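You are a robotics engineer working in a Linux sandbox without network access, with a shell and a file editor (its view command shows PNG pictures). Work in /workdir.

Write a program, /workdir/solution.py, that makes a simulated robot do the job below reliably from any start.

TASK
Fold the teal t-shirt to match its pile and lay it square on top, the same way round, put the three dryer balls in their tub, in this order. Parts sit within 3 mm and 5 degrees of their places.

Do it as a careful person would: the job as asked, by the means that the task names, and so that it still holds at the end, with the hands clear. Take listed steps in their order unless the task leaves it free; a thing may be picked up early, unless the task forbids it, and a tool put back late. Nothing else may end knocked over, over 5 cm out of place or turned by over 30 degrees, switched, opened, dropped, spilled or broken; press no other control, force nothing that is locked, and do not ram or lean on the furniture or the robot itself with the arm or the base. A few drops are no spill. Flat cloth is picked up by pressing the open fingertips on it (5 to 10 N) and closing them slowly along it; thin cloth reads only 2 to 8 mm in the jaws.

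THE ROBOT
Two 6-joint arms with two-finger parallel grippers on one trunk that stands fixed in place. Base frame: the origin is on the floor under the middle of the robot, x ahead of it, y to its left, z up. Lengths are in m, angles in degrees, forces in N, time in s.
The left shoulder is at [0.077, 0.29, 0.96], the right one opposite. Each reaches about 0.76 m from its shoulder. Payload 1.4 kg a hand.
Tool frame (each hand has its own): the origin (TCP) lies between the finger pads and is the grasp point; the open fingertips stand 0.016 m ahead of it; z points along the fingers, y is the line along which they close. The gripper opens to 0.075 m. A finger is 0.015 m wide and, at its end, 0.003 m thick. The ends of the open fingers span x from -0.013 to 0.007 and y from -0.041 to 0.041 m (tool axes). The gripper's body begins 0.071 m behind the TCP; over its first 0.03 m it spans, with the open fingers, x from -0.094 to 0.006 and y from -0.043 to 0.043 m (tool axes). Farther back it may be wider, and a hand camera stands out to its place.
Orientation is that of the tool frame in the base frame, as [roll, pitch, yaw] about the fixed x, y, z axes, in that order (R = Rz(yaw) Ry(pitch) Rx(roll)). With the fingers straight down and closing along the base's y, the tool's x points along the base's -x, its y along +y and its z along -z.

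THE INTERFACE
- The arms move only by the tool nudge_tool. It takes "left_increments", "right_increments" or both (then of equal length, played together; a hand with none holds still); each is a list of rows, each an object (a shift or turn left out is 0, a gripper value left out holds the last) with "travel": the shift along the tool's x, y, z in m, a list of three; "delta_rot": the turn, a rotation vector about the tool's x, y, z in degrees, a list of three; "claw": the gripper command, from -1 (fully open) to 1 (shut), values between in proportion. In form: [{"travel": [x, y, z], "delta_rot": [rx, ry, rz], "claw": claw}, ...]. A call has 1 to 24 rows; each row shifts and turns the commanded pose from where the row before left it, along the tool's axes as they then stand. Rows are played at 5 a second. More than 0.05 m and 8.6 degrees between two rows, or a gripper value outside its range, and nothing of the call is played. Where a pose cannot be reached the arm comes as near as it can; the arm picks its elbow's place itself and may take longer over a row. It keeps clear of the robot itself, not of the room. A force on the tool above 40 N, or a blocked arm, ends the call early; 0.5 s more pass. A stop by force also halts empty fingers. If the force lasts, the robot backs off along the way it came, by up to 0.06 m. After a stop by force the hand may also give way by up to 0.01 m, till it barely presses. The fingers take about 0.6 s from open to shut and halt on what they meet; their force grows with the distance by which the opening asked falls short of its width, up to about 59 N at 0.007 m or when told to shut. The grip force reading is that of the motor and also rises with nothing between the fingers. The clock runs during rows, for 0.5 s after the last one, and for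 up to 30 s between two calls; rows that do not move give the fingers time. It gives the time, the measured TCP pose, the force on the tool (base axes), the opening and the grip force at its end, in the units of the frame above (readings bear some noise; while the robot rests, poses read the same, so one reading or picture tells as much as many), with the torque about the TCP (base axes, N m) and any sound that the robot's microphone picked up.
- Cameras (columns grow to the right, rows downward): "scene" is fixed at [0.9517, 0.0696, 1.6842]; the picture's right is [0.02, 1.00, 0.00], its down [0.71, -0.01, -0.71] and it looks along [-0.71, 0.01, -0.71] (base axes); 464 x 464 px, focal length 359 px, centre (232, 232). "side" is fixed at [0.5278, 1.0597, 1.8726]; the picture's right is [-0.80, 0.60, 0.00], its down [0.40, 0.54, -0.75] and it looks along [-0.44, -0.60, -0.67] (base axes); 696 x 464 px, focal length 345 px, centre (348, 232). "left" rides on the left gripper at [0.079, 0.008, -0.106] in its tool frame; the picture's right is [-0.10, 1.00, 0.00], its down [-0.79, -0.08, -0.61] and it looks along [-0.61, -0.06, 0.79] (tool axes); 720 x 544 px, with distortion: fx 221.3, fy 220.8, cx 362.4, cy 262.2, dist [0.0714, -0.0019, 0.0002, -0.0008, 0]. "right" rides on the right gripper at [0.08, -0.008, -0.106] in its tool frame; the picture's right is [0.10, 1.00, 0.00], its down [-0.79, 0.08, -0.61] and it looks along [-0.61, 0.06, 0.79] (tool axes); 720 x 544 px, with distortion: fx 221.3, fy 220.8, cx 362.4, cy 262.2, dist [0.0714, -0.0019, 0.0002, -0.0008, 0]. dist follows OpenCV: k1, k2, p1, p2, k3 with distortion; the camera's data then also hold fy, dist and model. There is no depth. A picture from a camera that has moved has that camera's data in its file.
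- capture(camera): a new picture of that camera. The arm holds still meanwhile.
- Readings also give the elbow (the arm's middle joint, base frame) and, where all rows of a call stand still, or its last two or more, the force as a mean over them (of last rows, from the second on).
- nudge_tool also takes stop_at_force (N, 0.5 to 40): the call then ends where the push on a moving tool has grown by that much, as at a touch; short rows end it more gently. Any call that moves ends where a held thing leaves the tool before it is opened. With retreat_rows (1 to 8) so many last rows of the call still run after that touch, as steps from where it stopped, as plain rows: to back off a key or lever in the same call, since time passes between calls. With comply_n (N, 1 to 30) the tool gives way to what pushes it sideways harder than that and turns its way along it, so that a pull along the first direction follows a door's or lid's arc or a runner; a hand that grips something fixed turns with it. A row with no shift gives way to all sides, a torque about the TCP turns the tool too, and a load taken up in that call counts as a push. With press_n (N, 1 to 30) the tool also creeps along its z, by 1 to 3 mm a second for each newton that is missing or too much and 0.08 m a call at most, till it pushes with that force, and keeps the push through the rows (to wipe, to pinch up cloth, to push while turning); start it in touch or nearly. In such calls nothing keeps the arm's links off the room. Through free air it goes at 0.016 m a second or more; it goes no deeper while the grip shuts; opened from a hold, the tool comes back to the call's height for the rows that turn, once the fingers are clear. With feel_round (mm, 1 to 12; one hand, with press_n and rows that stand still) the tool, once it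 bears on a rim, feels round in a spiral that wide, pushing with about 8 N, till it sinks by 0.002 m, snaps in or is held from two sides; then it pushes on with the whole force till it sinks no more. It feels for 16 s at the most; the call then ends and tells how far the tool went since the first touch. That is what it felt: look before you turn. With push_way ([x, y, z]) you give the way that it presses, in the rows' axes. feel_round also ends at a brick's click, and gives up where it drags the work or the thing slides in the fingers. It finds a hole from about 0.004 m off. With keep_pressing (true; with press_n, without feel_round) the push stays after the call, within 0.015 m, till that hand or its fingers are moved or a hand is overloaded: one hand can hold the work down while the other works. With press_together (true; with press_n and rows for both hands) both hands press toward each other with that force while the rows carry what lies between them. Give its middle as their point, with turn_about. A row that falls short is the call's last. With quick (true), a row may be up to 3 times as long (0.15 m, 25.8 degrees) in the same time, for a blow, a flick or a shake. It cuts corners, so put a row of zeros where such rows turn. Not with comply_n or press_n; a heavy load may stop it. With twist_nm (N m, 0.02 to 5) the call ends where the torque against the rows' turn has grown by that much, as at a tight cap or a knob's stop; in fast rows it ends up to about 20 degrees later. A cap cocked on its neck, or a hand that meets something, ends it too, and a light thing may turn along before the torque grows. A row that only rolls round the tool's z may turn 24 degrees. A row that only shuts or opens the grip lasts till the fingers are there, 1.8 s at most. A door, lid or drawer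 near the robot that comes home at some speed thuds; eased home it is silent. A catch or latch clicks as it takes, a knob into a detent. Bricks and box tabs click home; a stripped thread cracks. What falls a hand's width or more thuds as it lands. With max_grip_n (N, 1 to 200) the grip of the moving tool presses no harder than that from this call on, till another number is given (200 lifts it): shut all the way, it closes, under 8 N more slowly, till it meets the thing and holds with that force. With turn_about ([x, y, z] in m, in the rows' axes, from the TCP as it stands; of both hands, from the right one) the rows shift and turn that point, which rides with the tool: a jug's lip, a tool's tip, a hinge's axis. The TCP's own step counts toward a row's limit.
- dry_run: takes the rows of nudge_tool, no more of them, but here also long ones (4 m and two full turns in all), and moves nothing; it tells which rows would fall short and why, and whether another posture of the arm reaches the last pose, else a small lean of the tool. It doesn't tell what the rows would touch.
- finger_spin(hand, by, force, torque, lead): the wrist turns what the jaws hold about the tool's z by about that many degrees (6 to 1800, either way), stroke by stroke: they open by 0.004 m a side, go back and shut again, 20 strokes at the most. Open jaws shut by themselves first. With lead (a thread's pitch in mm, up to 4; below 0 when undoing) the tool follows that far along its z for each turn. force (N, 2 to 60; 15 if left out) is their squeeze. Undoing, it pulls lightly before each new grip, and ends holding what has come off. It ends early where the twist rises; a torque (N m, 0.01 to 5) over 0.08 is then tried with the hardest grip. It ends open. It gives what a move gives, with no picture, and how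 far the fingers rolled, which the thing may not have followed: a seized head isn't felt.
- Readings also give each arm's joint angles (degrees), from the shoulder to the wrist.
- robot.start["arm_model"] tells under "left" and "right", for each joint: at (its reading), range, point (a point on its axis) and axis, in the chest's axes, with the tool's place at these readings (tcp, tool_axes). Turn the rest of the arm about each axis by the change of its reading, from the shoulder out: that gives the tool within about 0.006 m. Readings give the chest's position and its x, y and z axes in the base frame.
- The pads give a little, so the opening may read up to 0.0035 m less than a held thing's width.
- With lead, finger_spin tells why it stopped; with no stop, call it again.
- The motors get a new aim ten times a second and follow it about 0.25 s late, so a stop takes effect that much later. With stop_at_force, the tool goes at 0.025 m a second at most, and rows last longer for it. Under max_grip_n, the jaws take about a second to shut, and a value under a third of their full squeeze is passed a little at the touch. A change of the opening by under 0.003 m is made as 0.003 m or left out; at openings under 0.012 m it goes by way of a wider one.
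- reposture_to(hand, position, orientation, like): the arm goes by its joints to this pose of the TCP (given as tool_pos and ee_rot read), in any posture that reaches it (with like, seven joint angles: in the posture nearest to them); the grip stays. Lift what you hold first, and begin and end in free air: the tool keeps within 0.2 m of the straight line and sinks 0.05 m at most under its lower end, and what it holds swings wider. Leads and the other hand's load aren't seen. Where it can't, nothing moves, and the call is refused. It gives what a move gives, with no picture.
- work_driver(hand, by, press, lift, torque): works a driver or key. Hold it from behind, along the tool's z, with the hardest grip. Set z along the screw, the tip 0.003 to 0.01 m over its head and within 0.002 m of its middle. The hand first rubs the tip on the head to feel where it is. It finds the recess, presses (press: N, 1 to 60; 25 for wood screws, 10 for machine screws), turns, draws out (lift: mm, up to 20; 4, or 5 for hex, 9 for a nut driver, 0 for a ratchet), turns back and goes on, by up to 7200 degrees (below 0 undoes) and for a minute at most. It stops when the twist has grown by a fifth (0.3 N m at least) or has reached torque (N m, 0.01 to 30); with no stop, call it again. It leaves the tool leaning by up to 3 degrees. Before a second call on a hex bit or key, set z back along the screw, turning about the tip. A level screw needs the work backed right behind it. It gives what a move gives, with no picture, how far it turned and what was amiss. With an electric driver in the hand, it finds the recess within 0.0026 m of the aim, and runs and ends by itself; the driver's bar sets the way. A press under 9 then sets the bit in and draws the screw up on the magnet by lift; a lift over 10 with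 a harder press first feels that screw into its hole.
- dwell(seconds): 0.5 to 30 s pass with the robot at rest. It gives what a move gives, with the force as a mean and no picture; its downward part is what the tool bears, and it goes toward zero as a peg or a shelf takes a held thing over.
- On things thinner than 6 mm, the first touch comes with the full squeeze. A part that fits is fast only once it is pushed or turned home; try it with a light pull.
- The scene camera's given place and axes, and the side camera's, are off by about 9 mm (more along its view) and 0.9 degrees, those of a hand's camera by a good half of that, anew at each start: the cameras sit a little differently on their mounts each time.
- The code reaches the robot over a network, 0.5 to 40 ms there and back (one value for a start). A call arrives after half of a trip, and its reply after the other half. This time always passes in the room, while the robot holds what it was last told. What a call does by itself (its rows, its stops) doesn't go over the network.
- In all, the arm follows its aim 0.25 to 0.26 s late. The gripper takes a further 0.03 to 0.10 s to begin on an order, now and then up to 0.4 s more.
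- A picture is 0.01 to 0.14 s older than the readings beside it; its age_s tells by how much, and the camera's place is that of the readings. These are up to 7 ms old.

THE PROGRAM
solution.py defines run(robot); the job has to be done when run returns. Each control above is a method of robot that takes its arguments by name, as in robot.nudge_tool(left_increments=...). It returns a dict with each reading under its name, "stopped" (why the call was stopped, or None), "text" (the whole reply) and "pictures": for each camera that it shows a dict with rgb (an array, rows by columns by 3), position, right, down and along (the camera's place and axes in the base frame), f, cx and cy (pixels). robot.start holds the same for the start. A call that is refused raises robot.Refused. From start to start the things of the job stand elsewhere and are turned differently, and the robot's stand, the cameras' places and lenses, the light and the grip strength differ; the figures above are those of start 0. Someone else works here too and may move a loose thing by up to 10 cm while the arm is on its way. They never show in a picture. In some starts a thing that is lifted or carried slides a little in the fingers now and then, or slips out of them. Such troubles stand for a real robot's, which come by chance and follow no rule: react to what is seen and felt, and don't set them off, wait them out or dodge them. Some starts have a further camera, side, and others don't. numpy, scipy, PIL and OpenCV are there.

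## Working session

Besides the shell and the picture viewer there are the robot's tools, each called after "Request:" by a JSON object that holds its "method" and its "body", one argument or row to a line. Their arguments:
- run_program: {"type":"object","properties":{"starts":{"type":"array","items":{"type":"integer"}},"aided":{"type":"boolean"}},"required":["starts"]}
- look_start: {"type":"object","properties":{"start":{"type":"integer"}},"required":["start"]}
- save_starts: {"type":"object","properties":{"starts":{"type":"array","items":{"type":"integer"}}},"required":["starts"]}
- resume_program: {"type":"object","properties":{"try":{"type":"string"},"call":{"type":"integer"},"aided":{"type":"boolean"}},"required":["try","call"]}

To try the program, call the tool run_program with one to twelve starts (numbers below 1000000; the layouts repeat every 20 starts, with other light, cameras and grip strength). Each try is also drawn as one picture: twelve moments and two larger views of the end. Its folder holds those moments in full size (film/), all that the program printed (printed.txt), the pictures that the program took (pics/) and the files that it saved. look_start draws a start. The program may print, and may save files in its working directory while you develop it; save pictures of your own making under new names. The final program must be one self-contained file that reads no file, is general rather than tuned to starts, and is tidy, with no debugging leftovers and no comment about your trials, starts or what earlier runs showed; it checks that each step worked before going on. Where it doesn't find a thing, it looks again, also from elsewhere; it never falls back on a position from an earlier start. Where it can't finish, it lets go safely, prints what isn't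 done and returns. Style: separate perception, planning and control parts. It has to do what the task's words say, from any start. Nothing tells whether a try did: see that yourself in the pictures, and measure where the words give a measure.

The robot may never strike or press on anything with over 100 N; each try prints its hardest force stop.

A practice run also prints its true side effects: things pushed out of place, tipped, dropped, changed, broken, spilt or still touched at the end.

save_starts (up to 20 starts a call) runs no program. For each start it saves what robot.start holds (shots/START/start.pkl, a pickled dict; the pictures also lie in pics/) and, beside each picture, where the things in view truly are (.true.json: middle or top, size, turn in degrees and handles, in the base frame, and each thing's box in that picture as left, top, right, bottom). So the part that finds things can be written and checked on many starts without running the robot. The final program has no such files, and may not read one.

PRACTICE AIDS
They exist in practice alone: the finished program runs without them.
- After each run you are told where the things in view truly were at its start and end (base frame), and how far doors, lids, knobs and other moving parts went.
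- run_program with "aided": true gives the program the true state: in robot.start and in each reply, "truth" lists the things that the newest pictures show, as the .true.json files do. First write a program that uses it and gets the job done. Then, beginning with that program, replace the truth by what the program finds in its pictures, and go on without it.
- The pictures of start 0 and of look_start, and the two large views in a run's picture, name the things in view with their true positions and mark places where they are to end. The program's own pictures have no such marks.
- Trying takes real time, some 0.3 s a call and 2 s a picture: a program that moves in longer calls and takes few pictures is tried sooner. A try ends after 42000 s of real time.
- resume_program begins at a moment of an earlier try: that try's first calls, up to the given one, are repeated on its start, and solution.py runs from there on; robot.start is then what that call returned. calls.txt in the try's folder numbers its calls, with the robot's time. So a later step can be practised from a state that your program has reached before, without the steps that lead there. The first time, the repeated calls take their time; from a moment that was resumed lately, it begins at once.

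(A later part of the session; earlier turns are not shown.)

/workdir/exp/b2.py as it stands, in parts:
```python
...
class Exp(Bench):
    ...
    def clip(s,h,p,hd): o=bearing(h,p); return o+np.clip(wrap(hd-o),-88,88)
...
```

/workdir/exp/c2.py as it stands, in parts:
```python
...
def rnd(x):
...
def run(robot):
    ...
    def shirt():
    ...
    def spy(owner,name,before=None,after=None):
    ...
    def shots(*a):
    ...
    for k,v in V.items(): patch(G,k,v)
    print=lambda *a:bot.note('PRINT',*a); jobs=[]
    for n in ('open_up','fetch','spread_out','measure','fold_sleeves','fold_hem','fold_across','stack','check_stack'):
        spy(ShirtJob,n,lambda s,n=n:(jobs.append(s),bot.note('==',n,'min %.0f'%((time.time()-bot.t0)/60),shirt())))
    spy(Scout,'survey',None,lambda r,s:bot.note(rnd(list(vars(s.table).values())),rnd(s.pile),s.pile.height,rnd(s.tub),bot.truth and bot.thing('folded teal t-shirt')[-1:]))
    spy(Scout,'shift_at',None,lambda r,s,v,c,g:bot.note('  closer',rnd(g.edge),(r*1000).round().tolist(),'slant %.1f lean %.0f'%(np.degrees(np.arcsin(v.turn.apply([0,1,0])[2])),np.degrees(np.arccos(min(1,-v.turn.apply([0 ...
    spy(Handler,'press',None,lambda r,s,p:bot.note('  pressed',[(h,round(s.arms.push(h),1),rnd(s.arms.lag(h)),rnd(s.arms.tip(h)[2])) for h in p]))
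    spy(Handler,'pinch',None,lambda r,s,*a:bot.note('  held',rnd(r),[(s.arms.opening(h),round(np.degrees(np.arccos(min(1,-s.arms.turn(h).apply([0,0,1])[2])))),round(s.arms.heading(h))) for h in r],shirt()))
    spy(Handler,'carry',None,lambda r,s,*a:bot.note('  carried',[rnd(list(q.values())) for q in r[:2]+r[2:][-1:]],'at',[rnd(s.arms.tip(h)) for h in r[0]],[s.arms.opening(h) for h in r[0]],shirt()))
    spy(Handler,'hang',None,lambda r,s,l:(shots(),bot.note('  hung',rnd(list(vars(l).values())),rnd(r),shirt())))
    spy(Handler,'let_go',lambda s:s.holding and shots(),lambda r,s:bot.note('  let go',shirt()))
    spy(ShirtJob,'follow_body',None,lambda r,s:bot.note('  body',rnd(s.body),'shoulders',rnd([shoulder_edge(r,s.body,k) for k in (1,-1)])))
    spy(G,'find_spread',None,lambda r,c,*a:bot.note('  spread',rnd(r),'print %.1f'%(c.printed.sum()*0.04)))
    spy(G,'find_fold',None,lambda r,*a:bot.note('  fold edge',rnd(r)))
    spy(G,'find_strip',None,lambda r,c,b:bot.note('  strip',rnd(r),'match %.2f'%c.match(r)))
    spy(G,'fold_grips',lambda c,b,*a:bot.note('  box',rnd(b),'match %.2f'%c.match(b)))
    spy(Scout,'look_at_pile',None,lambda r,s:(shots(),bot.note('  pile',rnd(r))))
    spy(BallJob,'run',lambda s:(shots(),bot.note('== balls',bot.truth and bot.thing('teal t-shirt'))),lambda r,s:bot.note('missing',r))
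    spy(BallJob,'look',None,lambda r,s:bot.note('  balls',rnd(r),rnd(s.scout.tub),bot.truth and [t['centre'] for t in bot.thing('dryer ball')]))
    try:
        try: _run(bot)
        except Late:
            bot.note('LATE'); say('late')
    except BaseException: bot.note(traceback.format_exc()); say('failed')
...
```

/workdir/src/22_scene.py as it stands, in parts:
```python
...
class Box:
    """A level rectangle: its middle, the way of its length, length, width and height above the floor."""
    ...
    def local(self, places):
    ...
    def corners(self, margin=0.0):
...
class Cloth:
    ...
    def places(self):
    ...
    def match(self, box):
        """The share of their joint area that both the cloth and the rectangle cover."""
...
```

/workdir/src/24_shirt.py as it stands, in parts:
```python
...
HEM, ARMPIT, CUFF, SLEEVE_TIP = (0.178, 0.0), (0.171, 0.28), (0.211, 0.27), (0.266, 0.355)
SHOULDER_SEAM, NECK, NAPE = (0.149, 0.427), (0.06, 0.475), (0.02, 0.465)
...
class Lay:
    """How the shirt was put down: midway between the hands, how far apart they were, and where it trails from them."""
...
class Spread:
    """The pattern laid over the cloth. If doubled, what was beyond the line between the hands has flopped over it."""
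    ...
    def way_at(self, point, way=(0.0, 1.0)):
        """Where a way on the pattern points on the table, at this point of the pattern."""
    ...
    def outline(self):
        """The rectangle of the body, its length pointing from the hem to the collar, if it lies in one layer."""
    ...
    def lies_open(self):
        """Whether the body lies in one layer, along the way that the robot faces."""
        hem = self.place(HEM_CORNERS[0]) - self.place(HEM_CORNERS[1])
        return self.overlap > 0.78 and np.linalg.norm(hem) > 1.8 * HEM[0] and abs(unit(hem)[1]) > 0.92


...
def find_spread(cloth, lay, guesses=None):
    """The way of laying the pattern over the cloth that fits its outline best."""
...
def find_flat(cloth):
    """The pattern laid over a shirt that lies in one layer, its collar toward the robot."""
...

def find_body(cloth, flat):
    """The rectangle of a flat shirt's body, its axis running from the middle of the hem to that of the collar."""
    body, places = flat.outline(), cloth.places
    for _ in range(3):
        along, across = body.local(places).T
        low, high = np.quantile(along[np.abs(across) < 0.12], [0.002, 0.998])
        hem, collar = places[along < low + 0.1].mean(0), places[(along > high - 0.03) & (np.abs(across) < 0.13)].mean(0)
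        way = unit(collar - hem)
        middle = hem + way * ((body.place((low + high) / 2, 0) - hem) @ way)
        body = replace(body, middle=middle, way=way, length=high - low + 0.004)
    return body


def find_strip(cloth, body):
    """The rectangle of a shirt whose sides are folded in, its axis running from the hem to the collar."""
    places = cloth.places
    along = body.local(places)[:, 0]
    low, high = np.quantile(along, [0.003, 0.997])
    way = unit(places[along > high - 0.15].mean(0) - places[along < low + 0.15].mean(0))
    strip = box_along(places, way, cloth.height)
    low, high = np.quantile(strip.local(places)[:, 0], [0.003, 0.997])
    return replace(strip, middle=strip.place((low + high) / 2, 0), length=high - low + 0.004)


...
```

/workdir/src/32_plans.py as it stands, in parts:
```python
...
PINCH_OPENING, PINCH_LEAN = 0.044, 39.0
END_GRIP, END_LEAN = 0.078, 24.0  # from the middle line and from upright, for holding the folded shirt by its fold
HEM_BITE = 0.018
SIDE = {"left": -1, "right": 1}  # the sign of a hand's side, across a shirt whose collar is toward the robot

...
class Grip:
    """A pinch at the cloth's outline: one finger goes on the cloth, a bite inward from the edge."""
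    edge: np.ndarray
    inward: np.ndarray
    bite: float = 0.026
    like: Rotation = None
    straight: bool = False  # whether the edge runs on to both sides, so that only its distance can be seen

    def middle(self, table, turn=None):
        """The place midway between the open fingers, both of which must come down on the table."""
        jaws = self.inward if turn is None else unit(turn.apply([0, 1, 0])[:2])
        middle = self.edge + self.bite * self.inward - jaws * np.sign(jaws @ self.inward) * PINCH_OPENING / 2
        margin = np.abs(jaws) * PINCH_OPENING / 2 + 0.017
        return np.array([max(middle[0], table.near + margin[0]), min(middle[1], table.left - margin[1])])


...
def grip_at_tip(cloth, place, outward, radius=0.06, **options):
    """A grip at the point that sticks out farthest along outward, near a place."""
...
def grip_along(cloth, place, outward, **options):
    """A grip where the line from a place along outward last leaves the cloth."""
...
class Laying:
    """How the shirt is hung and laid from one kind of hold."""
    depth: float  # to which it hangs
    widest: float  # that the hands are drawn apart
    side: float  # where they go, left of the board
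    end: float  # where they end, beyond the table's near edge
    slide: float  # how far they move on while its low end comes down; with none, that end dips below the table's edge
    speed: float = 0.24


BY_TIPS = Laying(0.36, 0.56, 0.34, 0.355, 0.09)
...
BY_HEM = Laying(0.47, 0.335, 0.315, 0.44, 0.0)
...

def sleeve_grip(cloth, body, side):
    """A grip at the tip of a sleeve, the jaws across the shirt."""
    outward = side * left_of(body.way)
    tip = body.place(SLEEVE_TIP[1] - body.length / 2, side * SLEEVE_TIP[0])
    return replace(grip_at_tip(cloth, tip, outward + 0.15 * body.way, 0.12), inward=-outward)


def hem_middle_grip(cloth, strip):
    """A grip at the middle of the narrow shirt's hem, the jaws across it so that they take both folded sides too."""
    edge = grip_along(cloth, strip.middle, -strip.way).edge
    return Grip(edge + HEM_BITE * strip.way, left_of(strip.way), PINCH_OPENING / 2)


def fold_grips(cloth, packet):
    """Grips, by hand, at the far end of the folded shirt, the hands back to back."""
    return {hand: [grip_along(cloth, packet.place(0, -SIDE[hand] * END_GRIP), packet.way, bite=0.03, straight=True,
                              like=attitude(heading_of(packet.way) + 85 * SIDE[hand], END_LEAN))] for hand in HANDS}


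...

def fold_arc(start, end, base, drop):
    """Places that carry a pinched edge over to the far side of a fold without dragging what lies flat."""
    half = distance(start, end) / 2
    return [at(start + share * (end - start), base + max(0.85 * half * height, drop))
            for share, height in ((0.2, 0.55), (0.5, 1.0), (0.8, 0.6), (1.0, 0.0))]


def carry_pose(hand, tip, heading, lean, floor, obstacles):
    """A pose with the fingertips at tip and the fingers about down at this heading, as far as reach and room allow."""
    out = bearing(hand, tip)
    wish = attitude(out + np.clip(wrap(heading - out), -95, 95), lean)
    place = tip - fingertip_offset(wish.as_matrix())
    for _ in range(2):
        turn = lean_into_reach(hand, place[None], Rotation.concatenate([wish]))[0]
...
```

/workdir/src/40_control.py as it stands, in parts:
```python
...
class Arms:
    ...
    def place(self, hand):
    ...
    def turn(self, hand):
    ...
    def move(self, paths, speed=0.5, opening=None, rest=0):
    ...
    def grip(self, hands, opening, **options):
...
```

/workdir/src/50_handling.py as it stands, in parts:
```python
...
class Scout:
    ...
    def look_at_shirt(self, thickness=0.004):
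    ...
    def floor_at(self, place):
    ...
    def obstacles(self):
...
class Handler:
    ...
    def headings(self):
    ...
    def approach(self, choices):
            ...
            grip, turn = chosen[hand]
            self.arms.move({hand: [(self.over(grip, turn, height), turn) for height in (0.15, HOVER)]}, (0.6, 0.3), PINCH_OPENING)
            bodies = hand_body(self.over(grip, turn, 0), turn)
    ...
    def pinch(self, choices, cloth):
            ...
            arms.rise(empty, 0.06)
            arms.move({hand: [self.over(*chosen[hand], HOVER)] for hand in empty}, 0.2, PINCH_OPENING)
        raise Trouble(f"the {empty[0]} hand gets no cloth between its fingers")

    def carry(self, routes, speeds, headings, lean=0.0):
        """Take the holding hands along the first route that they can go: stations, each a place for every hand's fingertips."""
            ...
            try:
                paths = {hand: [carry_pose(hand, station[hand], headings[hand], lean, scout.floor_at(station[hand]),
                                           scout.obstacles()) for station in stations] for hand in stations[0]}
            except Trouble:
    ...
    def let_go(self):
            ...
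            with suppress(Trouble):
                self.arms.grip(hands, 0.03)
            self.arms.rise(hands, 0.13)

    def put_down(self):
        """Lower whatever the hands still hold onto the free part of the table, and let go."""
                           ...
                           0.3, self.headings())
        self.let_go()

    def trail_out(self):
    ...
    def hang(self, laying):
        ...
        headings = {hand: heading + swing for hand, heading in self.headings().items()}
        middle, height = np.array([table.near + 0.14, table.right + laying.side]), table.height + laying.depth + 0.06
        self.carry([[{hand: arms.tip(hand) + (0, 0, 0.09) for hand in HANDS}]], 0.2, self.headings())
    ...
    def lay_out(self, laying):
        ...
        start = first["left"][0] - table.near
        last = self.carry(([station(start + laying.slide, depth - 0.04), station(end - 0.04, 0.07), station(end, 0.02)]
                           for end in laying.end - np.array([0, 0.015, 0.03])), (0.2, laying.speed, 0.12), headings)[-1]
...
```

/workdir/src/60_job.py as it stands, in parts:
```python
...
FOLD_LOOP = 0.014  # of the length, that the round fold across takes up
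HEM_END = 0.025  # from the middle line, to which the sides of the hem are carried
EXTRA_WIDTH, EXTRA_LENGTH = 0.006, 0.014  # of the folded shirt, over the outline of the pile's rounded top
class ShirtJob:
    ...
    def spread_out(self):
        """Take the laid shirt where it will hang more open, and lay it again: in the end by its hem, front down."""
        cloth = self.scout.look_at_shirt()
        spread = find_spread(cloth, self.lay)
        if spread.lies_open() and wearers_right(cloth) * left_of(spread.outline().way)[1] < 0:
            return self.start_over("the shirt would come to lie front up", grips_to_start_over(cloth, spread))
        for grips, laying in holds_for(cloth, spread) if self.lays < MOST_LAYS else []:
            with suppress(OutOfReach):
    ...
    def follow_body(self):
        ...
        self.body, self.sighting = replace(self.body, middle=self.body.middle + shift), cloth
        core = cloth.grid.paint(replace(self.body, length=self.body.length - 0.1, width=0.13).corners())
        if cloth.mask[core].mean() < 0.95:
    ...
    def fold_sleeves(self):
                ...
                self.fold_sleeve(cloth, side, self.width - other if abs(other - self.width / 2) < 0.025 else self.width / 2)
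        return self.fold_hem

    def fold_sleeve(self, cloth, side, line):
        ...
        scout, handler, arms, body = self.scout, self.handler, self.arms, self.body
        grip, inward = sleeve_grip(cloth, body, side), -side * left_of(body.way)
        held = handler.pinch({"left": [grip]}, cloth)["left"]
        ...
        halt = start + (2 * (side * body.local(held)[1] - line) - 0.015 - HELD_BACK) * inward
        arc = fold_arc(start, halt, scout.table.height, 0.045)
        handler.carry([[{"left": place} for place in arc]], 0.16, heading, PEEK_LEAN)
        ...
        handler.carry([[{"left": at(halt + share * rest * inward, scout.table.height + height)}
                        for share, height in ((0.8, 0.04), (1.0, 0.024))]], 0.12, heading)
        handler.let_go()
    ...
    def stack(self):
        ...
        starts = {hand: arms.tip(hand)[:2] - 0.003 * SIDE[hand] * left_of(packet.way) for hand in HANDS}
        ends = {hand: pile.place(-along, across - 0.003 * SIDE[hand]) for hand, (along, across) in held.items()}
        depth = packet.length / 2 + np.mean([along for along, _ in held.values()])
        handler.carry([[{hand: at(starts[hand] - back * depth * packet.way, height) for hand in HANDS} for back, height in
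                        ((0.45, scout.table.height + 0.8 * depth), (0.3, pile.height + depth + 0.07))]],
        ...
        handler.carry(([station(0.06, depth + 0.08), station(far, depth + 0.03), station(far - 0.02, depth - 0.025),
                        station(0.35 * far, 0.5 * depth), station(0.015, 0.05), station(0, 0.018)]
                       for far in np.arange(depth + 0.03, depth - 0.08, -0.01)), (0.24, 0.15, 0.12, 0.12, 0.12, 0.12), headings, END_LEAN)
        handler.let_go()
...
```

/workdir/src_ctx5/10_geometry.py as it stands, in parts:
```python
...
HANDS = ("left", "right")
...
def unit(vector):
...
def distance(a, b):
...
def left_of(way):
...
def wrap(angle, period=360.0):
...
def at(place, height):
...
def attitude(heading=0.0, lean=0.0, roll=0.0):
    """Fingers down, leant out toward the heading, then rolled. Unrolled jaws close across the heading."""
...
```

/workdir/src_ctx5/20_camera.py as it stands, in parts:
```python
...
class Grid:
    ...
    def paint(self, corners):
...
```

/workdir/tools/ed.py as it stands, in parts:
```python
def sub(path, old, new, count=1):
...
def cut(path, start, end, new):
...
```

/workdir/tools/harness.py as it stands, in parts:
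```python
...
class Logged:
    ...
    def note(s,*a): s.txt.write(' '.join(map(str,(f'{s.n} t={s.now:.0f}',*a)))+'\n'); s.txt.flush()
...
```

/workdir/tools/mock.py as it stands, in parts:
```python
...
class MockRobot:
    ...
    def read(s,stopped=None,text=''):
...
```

View /workdir/view/a.png

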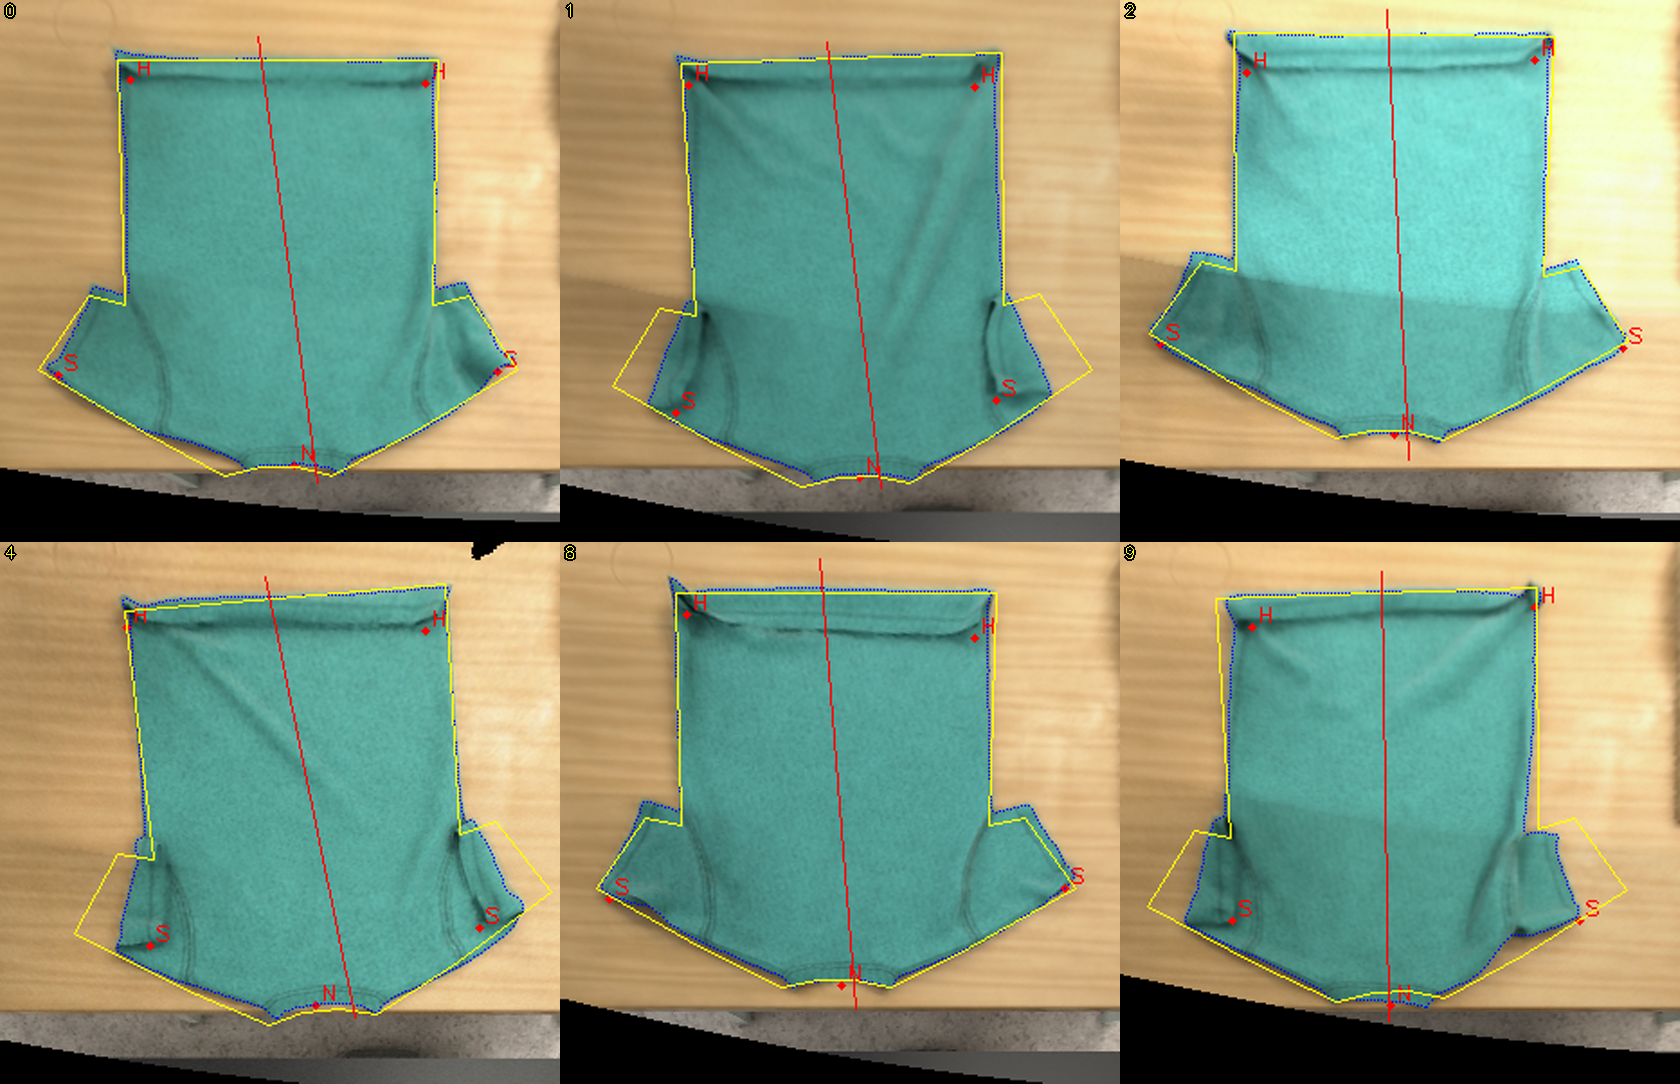

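```bash
cd /workdir
cp -r src src_ctx7; cat tools/ed.py; cat > /tmp/e.py <<'E'
exec(open('/workdir/tools/ed.py').read())
# grips with their own opening
sub(P,'''    straight: bool = False  # whether the edge runs on to both sides, so that only its distance can be seen
''','''    straight: bool = False  # whether the edge runs on to both sides, so that only its distance can be seen
    opening: float = PINCH_OPENING
''')
sub(P,'''np.sign(jaws @ self.inward) * PINCH_OPENING / 2
        margin = np.abs(jaws) * PINCH_OPENING / 2 + 0.017''','''np.sign(jaws @ self.inward) * self.opening / 2
        margin = np.abs(jaws) * self.opening / 2 + 0.017''')
sub(H,"(0.6, 0.3), PINCH_OPENING)","(0.6, 0.3), grip.opening)")
sub(H,"for hand in empty}, 0.2, PINCH_OPENING)","for hand in empty}, 0.2, chosen[empty[0]][0].opening)")
sub(P,"HEM_BITE = 0.018\n","HEM_BITE, FOLD_BITE = 0.018, 0.03\nSLEEVE_GRIP = None\nARC = ((0.2, 0.47), (0.5, 0.85), (0.8, 0.51), (1.0, 0.0))\n")
sub(P,'''packet.way, bite=0.03, straight=True,
''','''packet.way, bite=FOLD_BITE, straight=True,
                              opening=FOLD_BITE + 0.016,
''')
cut(P,"def sleeve_grip","def hem_middle_grip",'''def sleeve_grip(cloth, body, side):
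    """A grip at the end of a sleeve, the jaws across the shirt."""
    outward = side * left_of(body.way)
    if SLEEVE_GRIP:
        return grip_along(cloth, body.place(SLEEVE_GRIP - body.length / 2, 0), outward)
    tip = body.place(SLEEVE_TIP[1] - body.length / 2, side * SLEEVE_TIP[0])
    return replace(grip_at_tip(cloth, tip, outward + 0.15 * body.way, 0.12), inward=-outward)


''')
cut(P,"def fold_arc","def carry_pose",'''def fold_arc(start, end, base, drop):
    """Places that carry a pinched edge over to the far side of a fold without dragging what lies flat."""
    half = distance(start, end) / 2
    return [at(start + share * (end - start), base + max(half * height, drop)) for share, height in ARC]


''')
sub(P,"def carry_pose(hand, tip, heading, lean, floor, obstacles):","def carry_pose(hand, tip, heading, lean, pitch, floor, obstacles):")
sub(P,'''    wish = attitude(out + np.clip(wrap(heading - out), -95, 95), lean)
''','''    wish = Rotation.from_euler("y", -pitch, degrees=True) * attitude(out + np.clip(wrap(heading - out), -95, 95), lean)
''')
sub(H,"def carry(self, routes, speeds, headings, lean=0.0):","def carry(self, routes, speeds, headings, lean=0.0, pitches=0.0):")
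sub(H,'''                paths = {hand: [carry_pose(hand, station[hand], headings[hand], lean, scout.floor_at(station[hand]),
                                           scout.obstacles()) for station in stations] for hand in stations[0]}''',
'''                paths = {hand: [carry_pose(hand, station[hand], headings[hand], lean, pitch, scout.floor_at(station[hand]),
                                           scout.obstacles())
                                for station, pitch in zip(stations, np.broadcast_to(pitches, len(stations)))]
                         for hand in stations[0]}''')
sub(H,'''                self.arms.grip(hands, 0.03)
''','''                self.arms.grip(hands, 0.03)
                if min(self.arms.turn(hand).apply([0, 0, -1])[2] for hand in hands) < np.cos(np.radians(20)):
                    self.arms.move({hand: [self.arms.aim[hand][0] + self.arms.turn(hand).apply([0, 0, -0.04])] for hand in hands}, 0.2)
''')
sub(P,"    speed: float = 0.24\n","    speed: float = 0.24\n    back: float = 0.0  # how far the hands then come back, which doubles the shirt\n")
sub(H,"table.right + laying.side]), table.height + laying.depth + 0.06","table.right + max(laying.side, 0.31)]), table.height + laying.depth + 0.06")
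sub(H,'''station(end - 0.04, 0.07), station(end, 0.02)]''','''station(end - 0.04, 0.07), station(end, 0.035 if laying.back else 0.02)]''')
sub(H,'''        self.let_go()
        return Lay(''','''        if laying.back:
            tips = {hand: self.arms.tip(hand)[:2] for hand in HANDS}
            arcs = {hand: fold_arc(at(tips[hand], 0)[:2] * (1, 0) + (0, last[hand][1]), np.array([tips[hand][0] - laying.back, last[hand][1]]),
                                   table.height, 0.028) for hand in HANDS}
            self.carry([[dict(zip(HANDS, places)) for places in zip(*arcs.values())]], (0.24, 0.24, 0.24, 0.15), headings, 0.0, (0, 0, 15, 30))
        self.let_go()
        return Lay(''')
sub(S,"",'') if 0 else None
sub(T,"return self.overlap > 0.78 and np.linalg.norm(hem) > 1.8 * HEM[0] and abs(unit(hem)[1]) > 0.92",
"return (self.overlap > 0.78 and self.outline().length > 0.25\n                and np.linalg.norm(hem) > 1.8 * HEM[0] and abs(unit(hem)[1]) > 0.92)")
cut(T,"def find_body","def find_strip",'''def find_halved(cloth):
    """The pattern laid over a shirt whose lower half lies doubled over its upper half, the collar toward the robot."""
    rim, middle = cloth.rim, cloth.places.mean(0)
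    fold = rim[(rim[:, 0] > middle[0]) & (np.abs(rim[:, 1] - middle[1]) < 0.12)]
    slope, ahead = np.polyfit(fold[:, 1] - middle[1], fold[:, 0], 1)
    lay = Lay(np.array([ahead - 0.008, middle[1]]), 0.64, unit([-1.0, slope]))
    return find_spread(cloth, lay, [Spread(lay, np.array([0.0, up]), heading, 1.0, True)
                                    for up in np.arange(0.2, 0.3, 0.02) for heading in (-6, 0, 6)])


def find_body(cloth, spread):
    """The rectangle that the body would fill if it lay in one layer, its length pointing to the collar."""
    body = Box(spread.place((0.0, NECK[1])), spread.way_at(np.array([0.0, NECK[1]])), NECK[1], 2 * HEM[0], 0.0)
    along, across = body.local(cloth.places).T
    return replace(body, middle=body.place(np.quantile(along[np.abs(across) < 0.09], 0.998) + 0.002 - body.length / 2, 0))


def length_of(cloth, box):
    """How long the cloth is along the middle of a rectangle."""
    along, across = box.local(cloth.places).T
    return float(np.ptp(np.quantile(along[np.abs(across) < 0.075], [0.004, 0.996])))


''')
sub(J,'''        cloth = self.scout.look_at_shirt()
        flat = find_flat(cloth)
        if cloth.shows_print or flat.overlap < 0.82:
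            return self.spread_out
''','''        cloth = self.scout.look_at_shirt(THICKNESS)
        flat = find_halved(cloth) if BY_HEM.back else find_flat(cloth)
        if BY_HEM.back:
            self.lay = replace(flat.lay, span=0.34)
        if flat.overlap < 0.82:
            return self.spread_out
''')
sub(J,'''        cloth = self.scout.look_at_shirt()
        shift = find_drift''','''        cloth = self.scout.look_at_shirt(THICKNESS)
        shift = find_drift''')
sub(J,"core = cloth.grid.paint(replace(self.body, length=self.body.length - 0.1, width=0.13).corners())",
"core = cloth.grid.paint(Box(self.body.place(0.12, 0), self.body.way, 0.14, 0.13, 0.0).corners())")
sub(J,"        return self.fold_hem\n","        return self.stack if BY_HEM.back else self.fold_hem\n")
sub(J,"grip, inward = sleeve_grip(cloth, body, side), -side * left_of(body.way)","grip, inward = sleeve_grip(cloth, body, side), unit(-side * left_of(body.way) - TAPER * body.way)")
sub(J,"((0.8, 0.04), (1.0, 0.024))]], 0.12, heading)","((0.8, 0.036 + THICKNESS), (1.0, 0.02 + THICKNESS))]], 0.12, heading)")
sub(J,"scout.table.height, 0.045)","scout.table.height, 0.04 + THICKNESS)")
sub(J,"HEM_END = 0.025 ","THICKNESS, TAPER, LIP, LAST_PITCH = 0.004, 0.09, 0.02, 40.0\nHEM_END = 0.025 ")
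sub(J,'''        ends = {hand: pile.place(-along, across - 0.003 * SIDE[hand]) for hand, (along, across) in held.items()}
        depth = packet.length / 2 + np.mean([along for along, _ in held.values()])
''','''        depth, fold = length_of(cloth, packet) - 0.006, np.mean([along for along, _ in held.values()])
        ends = {hand: pile.place(fold - along - (depth - LIP) / 2, across - 0.003 * SIDE[hand]) for hand, (along, across) in held.items()}
''')
sub(J,'''(0.24, 0.15, 0.12, 0.12, 0.12, 0.12), headings, END_LEAN)''','''(0.24, 0.15, 0.12, 0.12, 0.12, 0.12), headings, END_LEAN,
                      LAST_PITCH * np.array([0, 0, 0, 0.6, 1, 1]))''')
sub(J,"station(0.015, 0.05), station(0, 0.018)]","station(0.015, 0.05), station(0, 0.022)]")
E
python /tmp/e.py && cat > exp/v3.py <<'E'
MINUTES=108
ROUND=((0.15,0.68),(0.5,0.98),(0.85,0.72),(1.0,0.0))
def VARIANTS(n):
    order=[0,4,8,9,20,24,28,29,6,7,11,26]; k=order.index(n) if n in order else n%12
    a,b,c=k%2,k//2%2,k//4%2
    V=dict(FOLD_BITE=(0.03,0.045)[a^b],ARC=(ARC,ROUND)[b])
    if k>=8: return V
    V.update(BY_HEM=replace(BY_HEM,side=0.24,end=0.45,back=0.385,speed=(0.24,0.34)[a^c]),THICKNESS=0.01,SLEEVE_GRIP=(None,0.315)[a])
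    if c and a==b: V.update(LAST_PITCH=0.0,LIP=0.01)
    return V
E
python - <<'E'
s=open('/workdir/exp/c2.py').read()
s=s.replace("spy(G,'fold_grips',lambda c,b,*a:bot.note('  box',rnd(b),'match %.2f'%c.match(b)))","spy(G,'fold_grips',lambda c,b,*a:bot.note('  box',rnd(b),'match %.2f length %.3f'%(c.match(b),length_of(c,b))))\n    spy(G,'find_body',None,lambda r,c,f:bot.note('  first body',rnd(r),'length %.3f'%length_of(c,r)))")
s=s.replace("spy(Handler,'carry',None,lambda r,s,*a:bot.note(","spy(Handler,'carry',None,lambda r,s,*a:(len(a)>3 and a[3]==END_LEAN and shots()) or bot.note(")
open('/workdir/exp/c2.py','w').write(s)
E
cat tools/mockrun.py | head -40; sed -n 1,200p tools/mock.py | grep -n "def \|STATE"
```

```text
def sub(path, old, new, count=1):
    path='/workdir/'+path; t=open(path).read(); assert old in t, (path, old[:60]); open(path,'w').write(t.replace(old,new,count))
def cut(path, start, end, new):
    path='/workdir/'+path; t=open(path).read(); i=t.index(start); j=t.index(end,i) if end else len(t); open(path,'w').write(t[:i]+new+t[j:])
G,K,S,T,M,P,C,H,J=['src/'+n+'.py' for n in '10_geometry 20_camera 22_scene 24_shirt 30_motion 32_plans 40_control 50_handling 60_job'.split()]
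"mockrun.py exp|final N [N..]: run on the mock, film in view/m<N>.png"
import sys,os
exec(open('/workdir/tools/offline.py').read()); exec(open('/workdir/tools/mock.py').read()); exec(open('/workdir/tools/harness.py').read())
find_tilt=lambda v,g,d:Rotation.identity()
for _f in sys.argv[1].split(','):
    if _f!='final': exec(compile(open(f'/workdir/exp/{_f}.py').read(),_f,'exec'))
if os.environ.get('STATE','heap')!='heap':
    _ou=ShirtJob.open_up; ShirtJob.open_up=lambda s:s.measure if s.starts==1 else None
for n in map(int,sys.argv[2:]):
    d=f'/tmp/mock/m_start{n}'; os.makedirs(d,exist_ok=True); os.chdir(d); t=time.time()
    r=MockRobot(n,os.environ.get('STATE','heap'),[float(x) for x in os.environ.get('SLIPS','').split()])
    moves=[]; _m=Arms.move
    def rec(s,paths,*a,**k): moves.append(({h:[(np.array(q[0]).tolist(),q[1].as_quat().tolist()) if isinstance(q,tuple) else q.tolist() for q in p] for h,p in paths.items()},a,k,sys._getframe(2).f_code.co_name)); return _m(s,paths,*a,**k)
    Arms.move=rec; run(r); Arms.move=_m; r.snap('end'); pickle.dump(moves,open('moves.pkl','wb'))
    print(n,'real %.0f sim %.0f awake %.0f'%(time.time()-t,r.t,r.awake),r.warn)
    if os.path.exists('notes.txt'): os.system("grep -A14 -E 'Traceback' notes.txt; grep PRINT notes.txt")
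    mont([f for f,_ in r.film],6,f'/workdir/view/m{n}.png',0.45,[l for _,l in r.film])
7:    def __init__(s,rng):
31:    def put(s,at_,ang,up):
33:    def heap(s,rng,at_):
40:    def factor(s): pass
41:    def floor(s,x):
46:    def step(s,targets,dt=0.01):
57:    def __init__(s,seed,state='heap',slips=()):
68:    def say(s,m):
70:    def truth(s):
72:    def read(s,stopped=None,text=''):
76:    def tip(s,h): return s.pos[h]+fingertip_offset(s.cmd[h][1].as_matrix())
77:    def settle(s):
98:    def run_for(s,secs,before=None):
107:    def jaw(s,h,claw):
120:    def nudge_tool(s,left_increments=None,right_increments=None,quick=False,**o):
139:    def dry_run(s,left_increments=None,right_increments=None):
147:    def reposture_to(s,hand,position,orientation,like):
149:    def dwell(s,seconds): s.run_for(seconds); return s.read()
150:    def top(s,g,lo=0,hi=9):
156:    def layers(s):
163:    def render(s,h):
174:    def snap(s,label=''):
179:    def capture(s,camera):
```

```bash
cd /workdir; ls; wc -l src/*.py exp/v3.py exp/c2.py; cat exp/v3.py
```

```text
exp
pics
runs
shots
solution.py
src
src_ctx4
src_ctx5
src_ctx7
start0
tools
view
   60 src/10_geometry.py
  204 src/20_camera.py
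  222 src/22_scene.py
  214 src/24_shirt.py
  152 src/30_motion.py
  207 src/32_plans.py
  131 src/40_control.py
  321 src/50_handling.py
  339 src/60_job.py
   10 exp/v3.py
   58 exp/c2.py
 1918 total
MINUTES=108
ROUND=((0.15,0.68),(0.5,0.98),(0.85,0.72),(1.0,0.0))
def VARIANTS(n):
    order=[0,4,8,9,20,24,28,29,6,7,11,26]; k=order.index(n) if n in order else n%12
    a,b,c=k%2,k//2%2,k//4%2
    V=dict(FOLD_BITE=(0.03,0.045)[a^b],ARC=(ARC,ROUND)[b])
    if k>=8: return V
    V.update(BY_HEM=replace(BY_HEM,side=0.24,end=0.45,back=0.385,speed=(0.24,0.34)[a^c]),THICKNESS=0.01,SLEEVE_GRIP=(None,0.315)[a])
    if c and a==b: V.update(LAST_PITCH=0.0,LIP=0.01)
    return V
```

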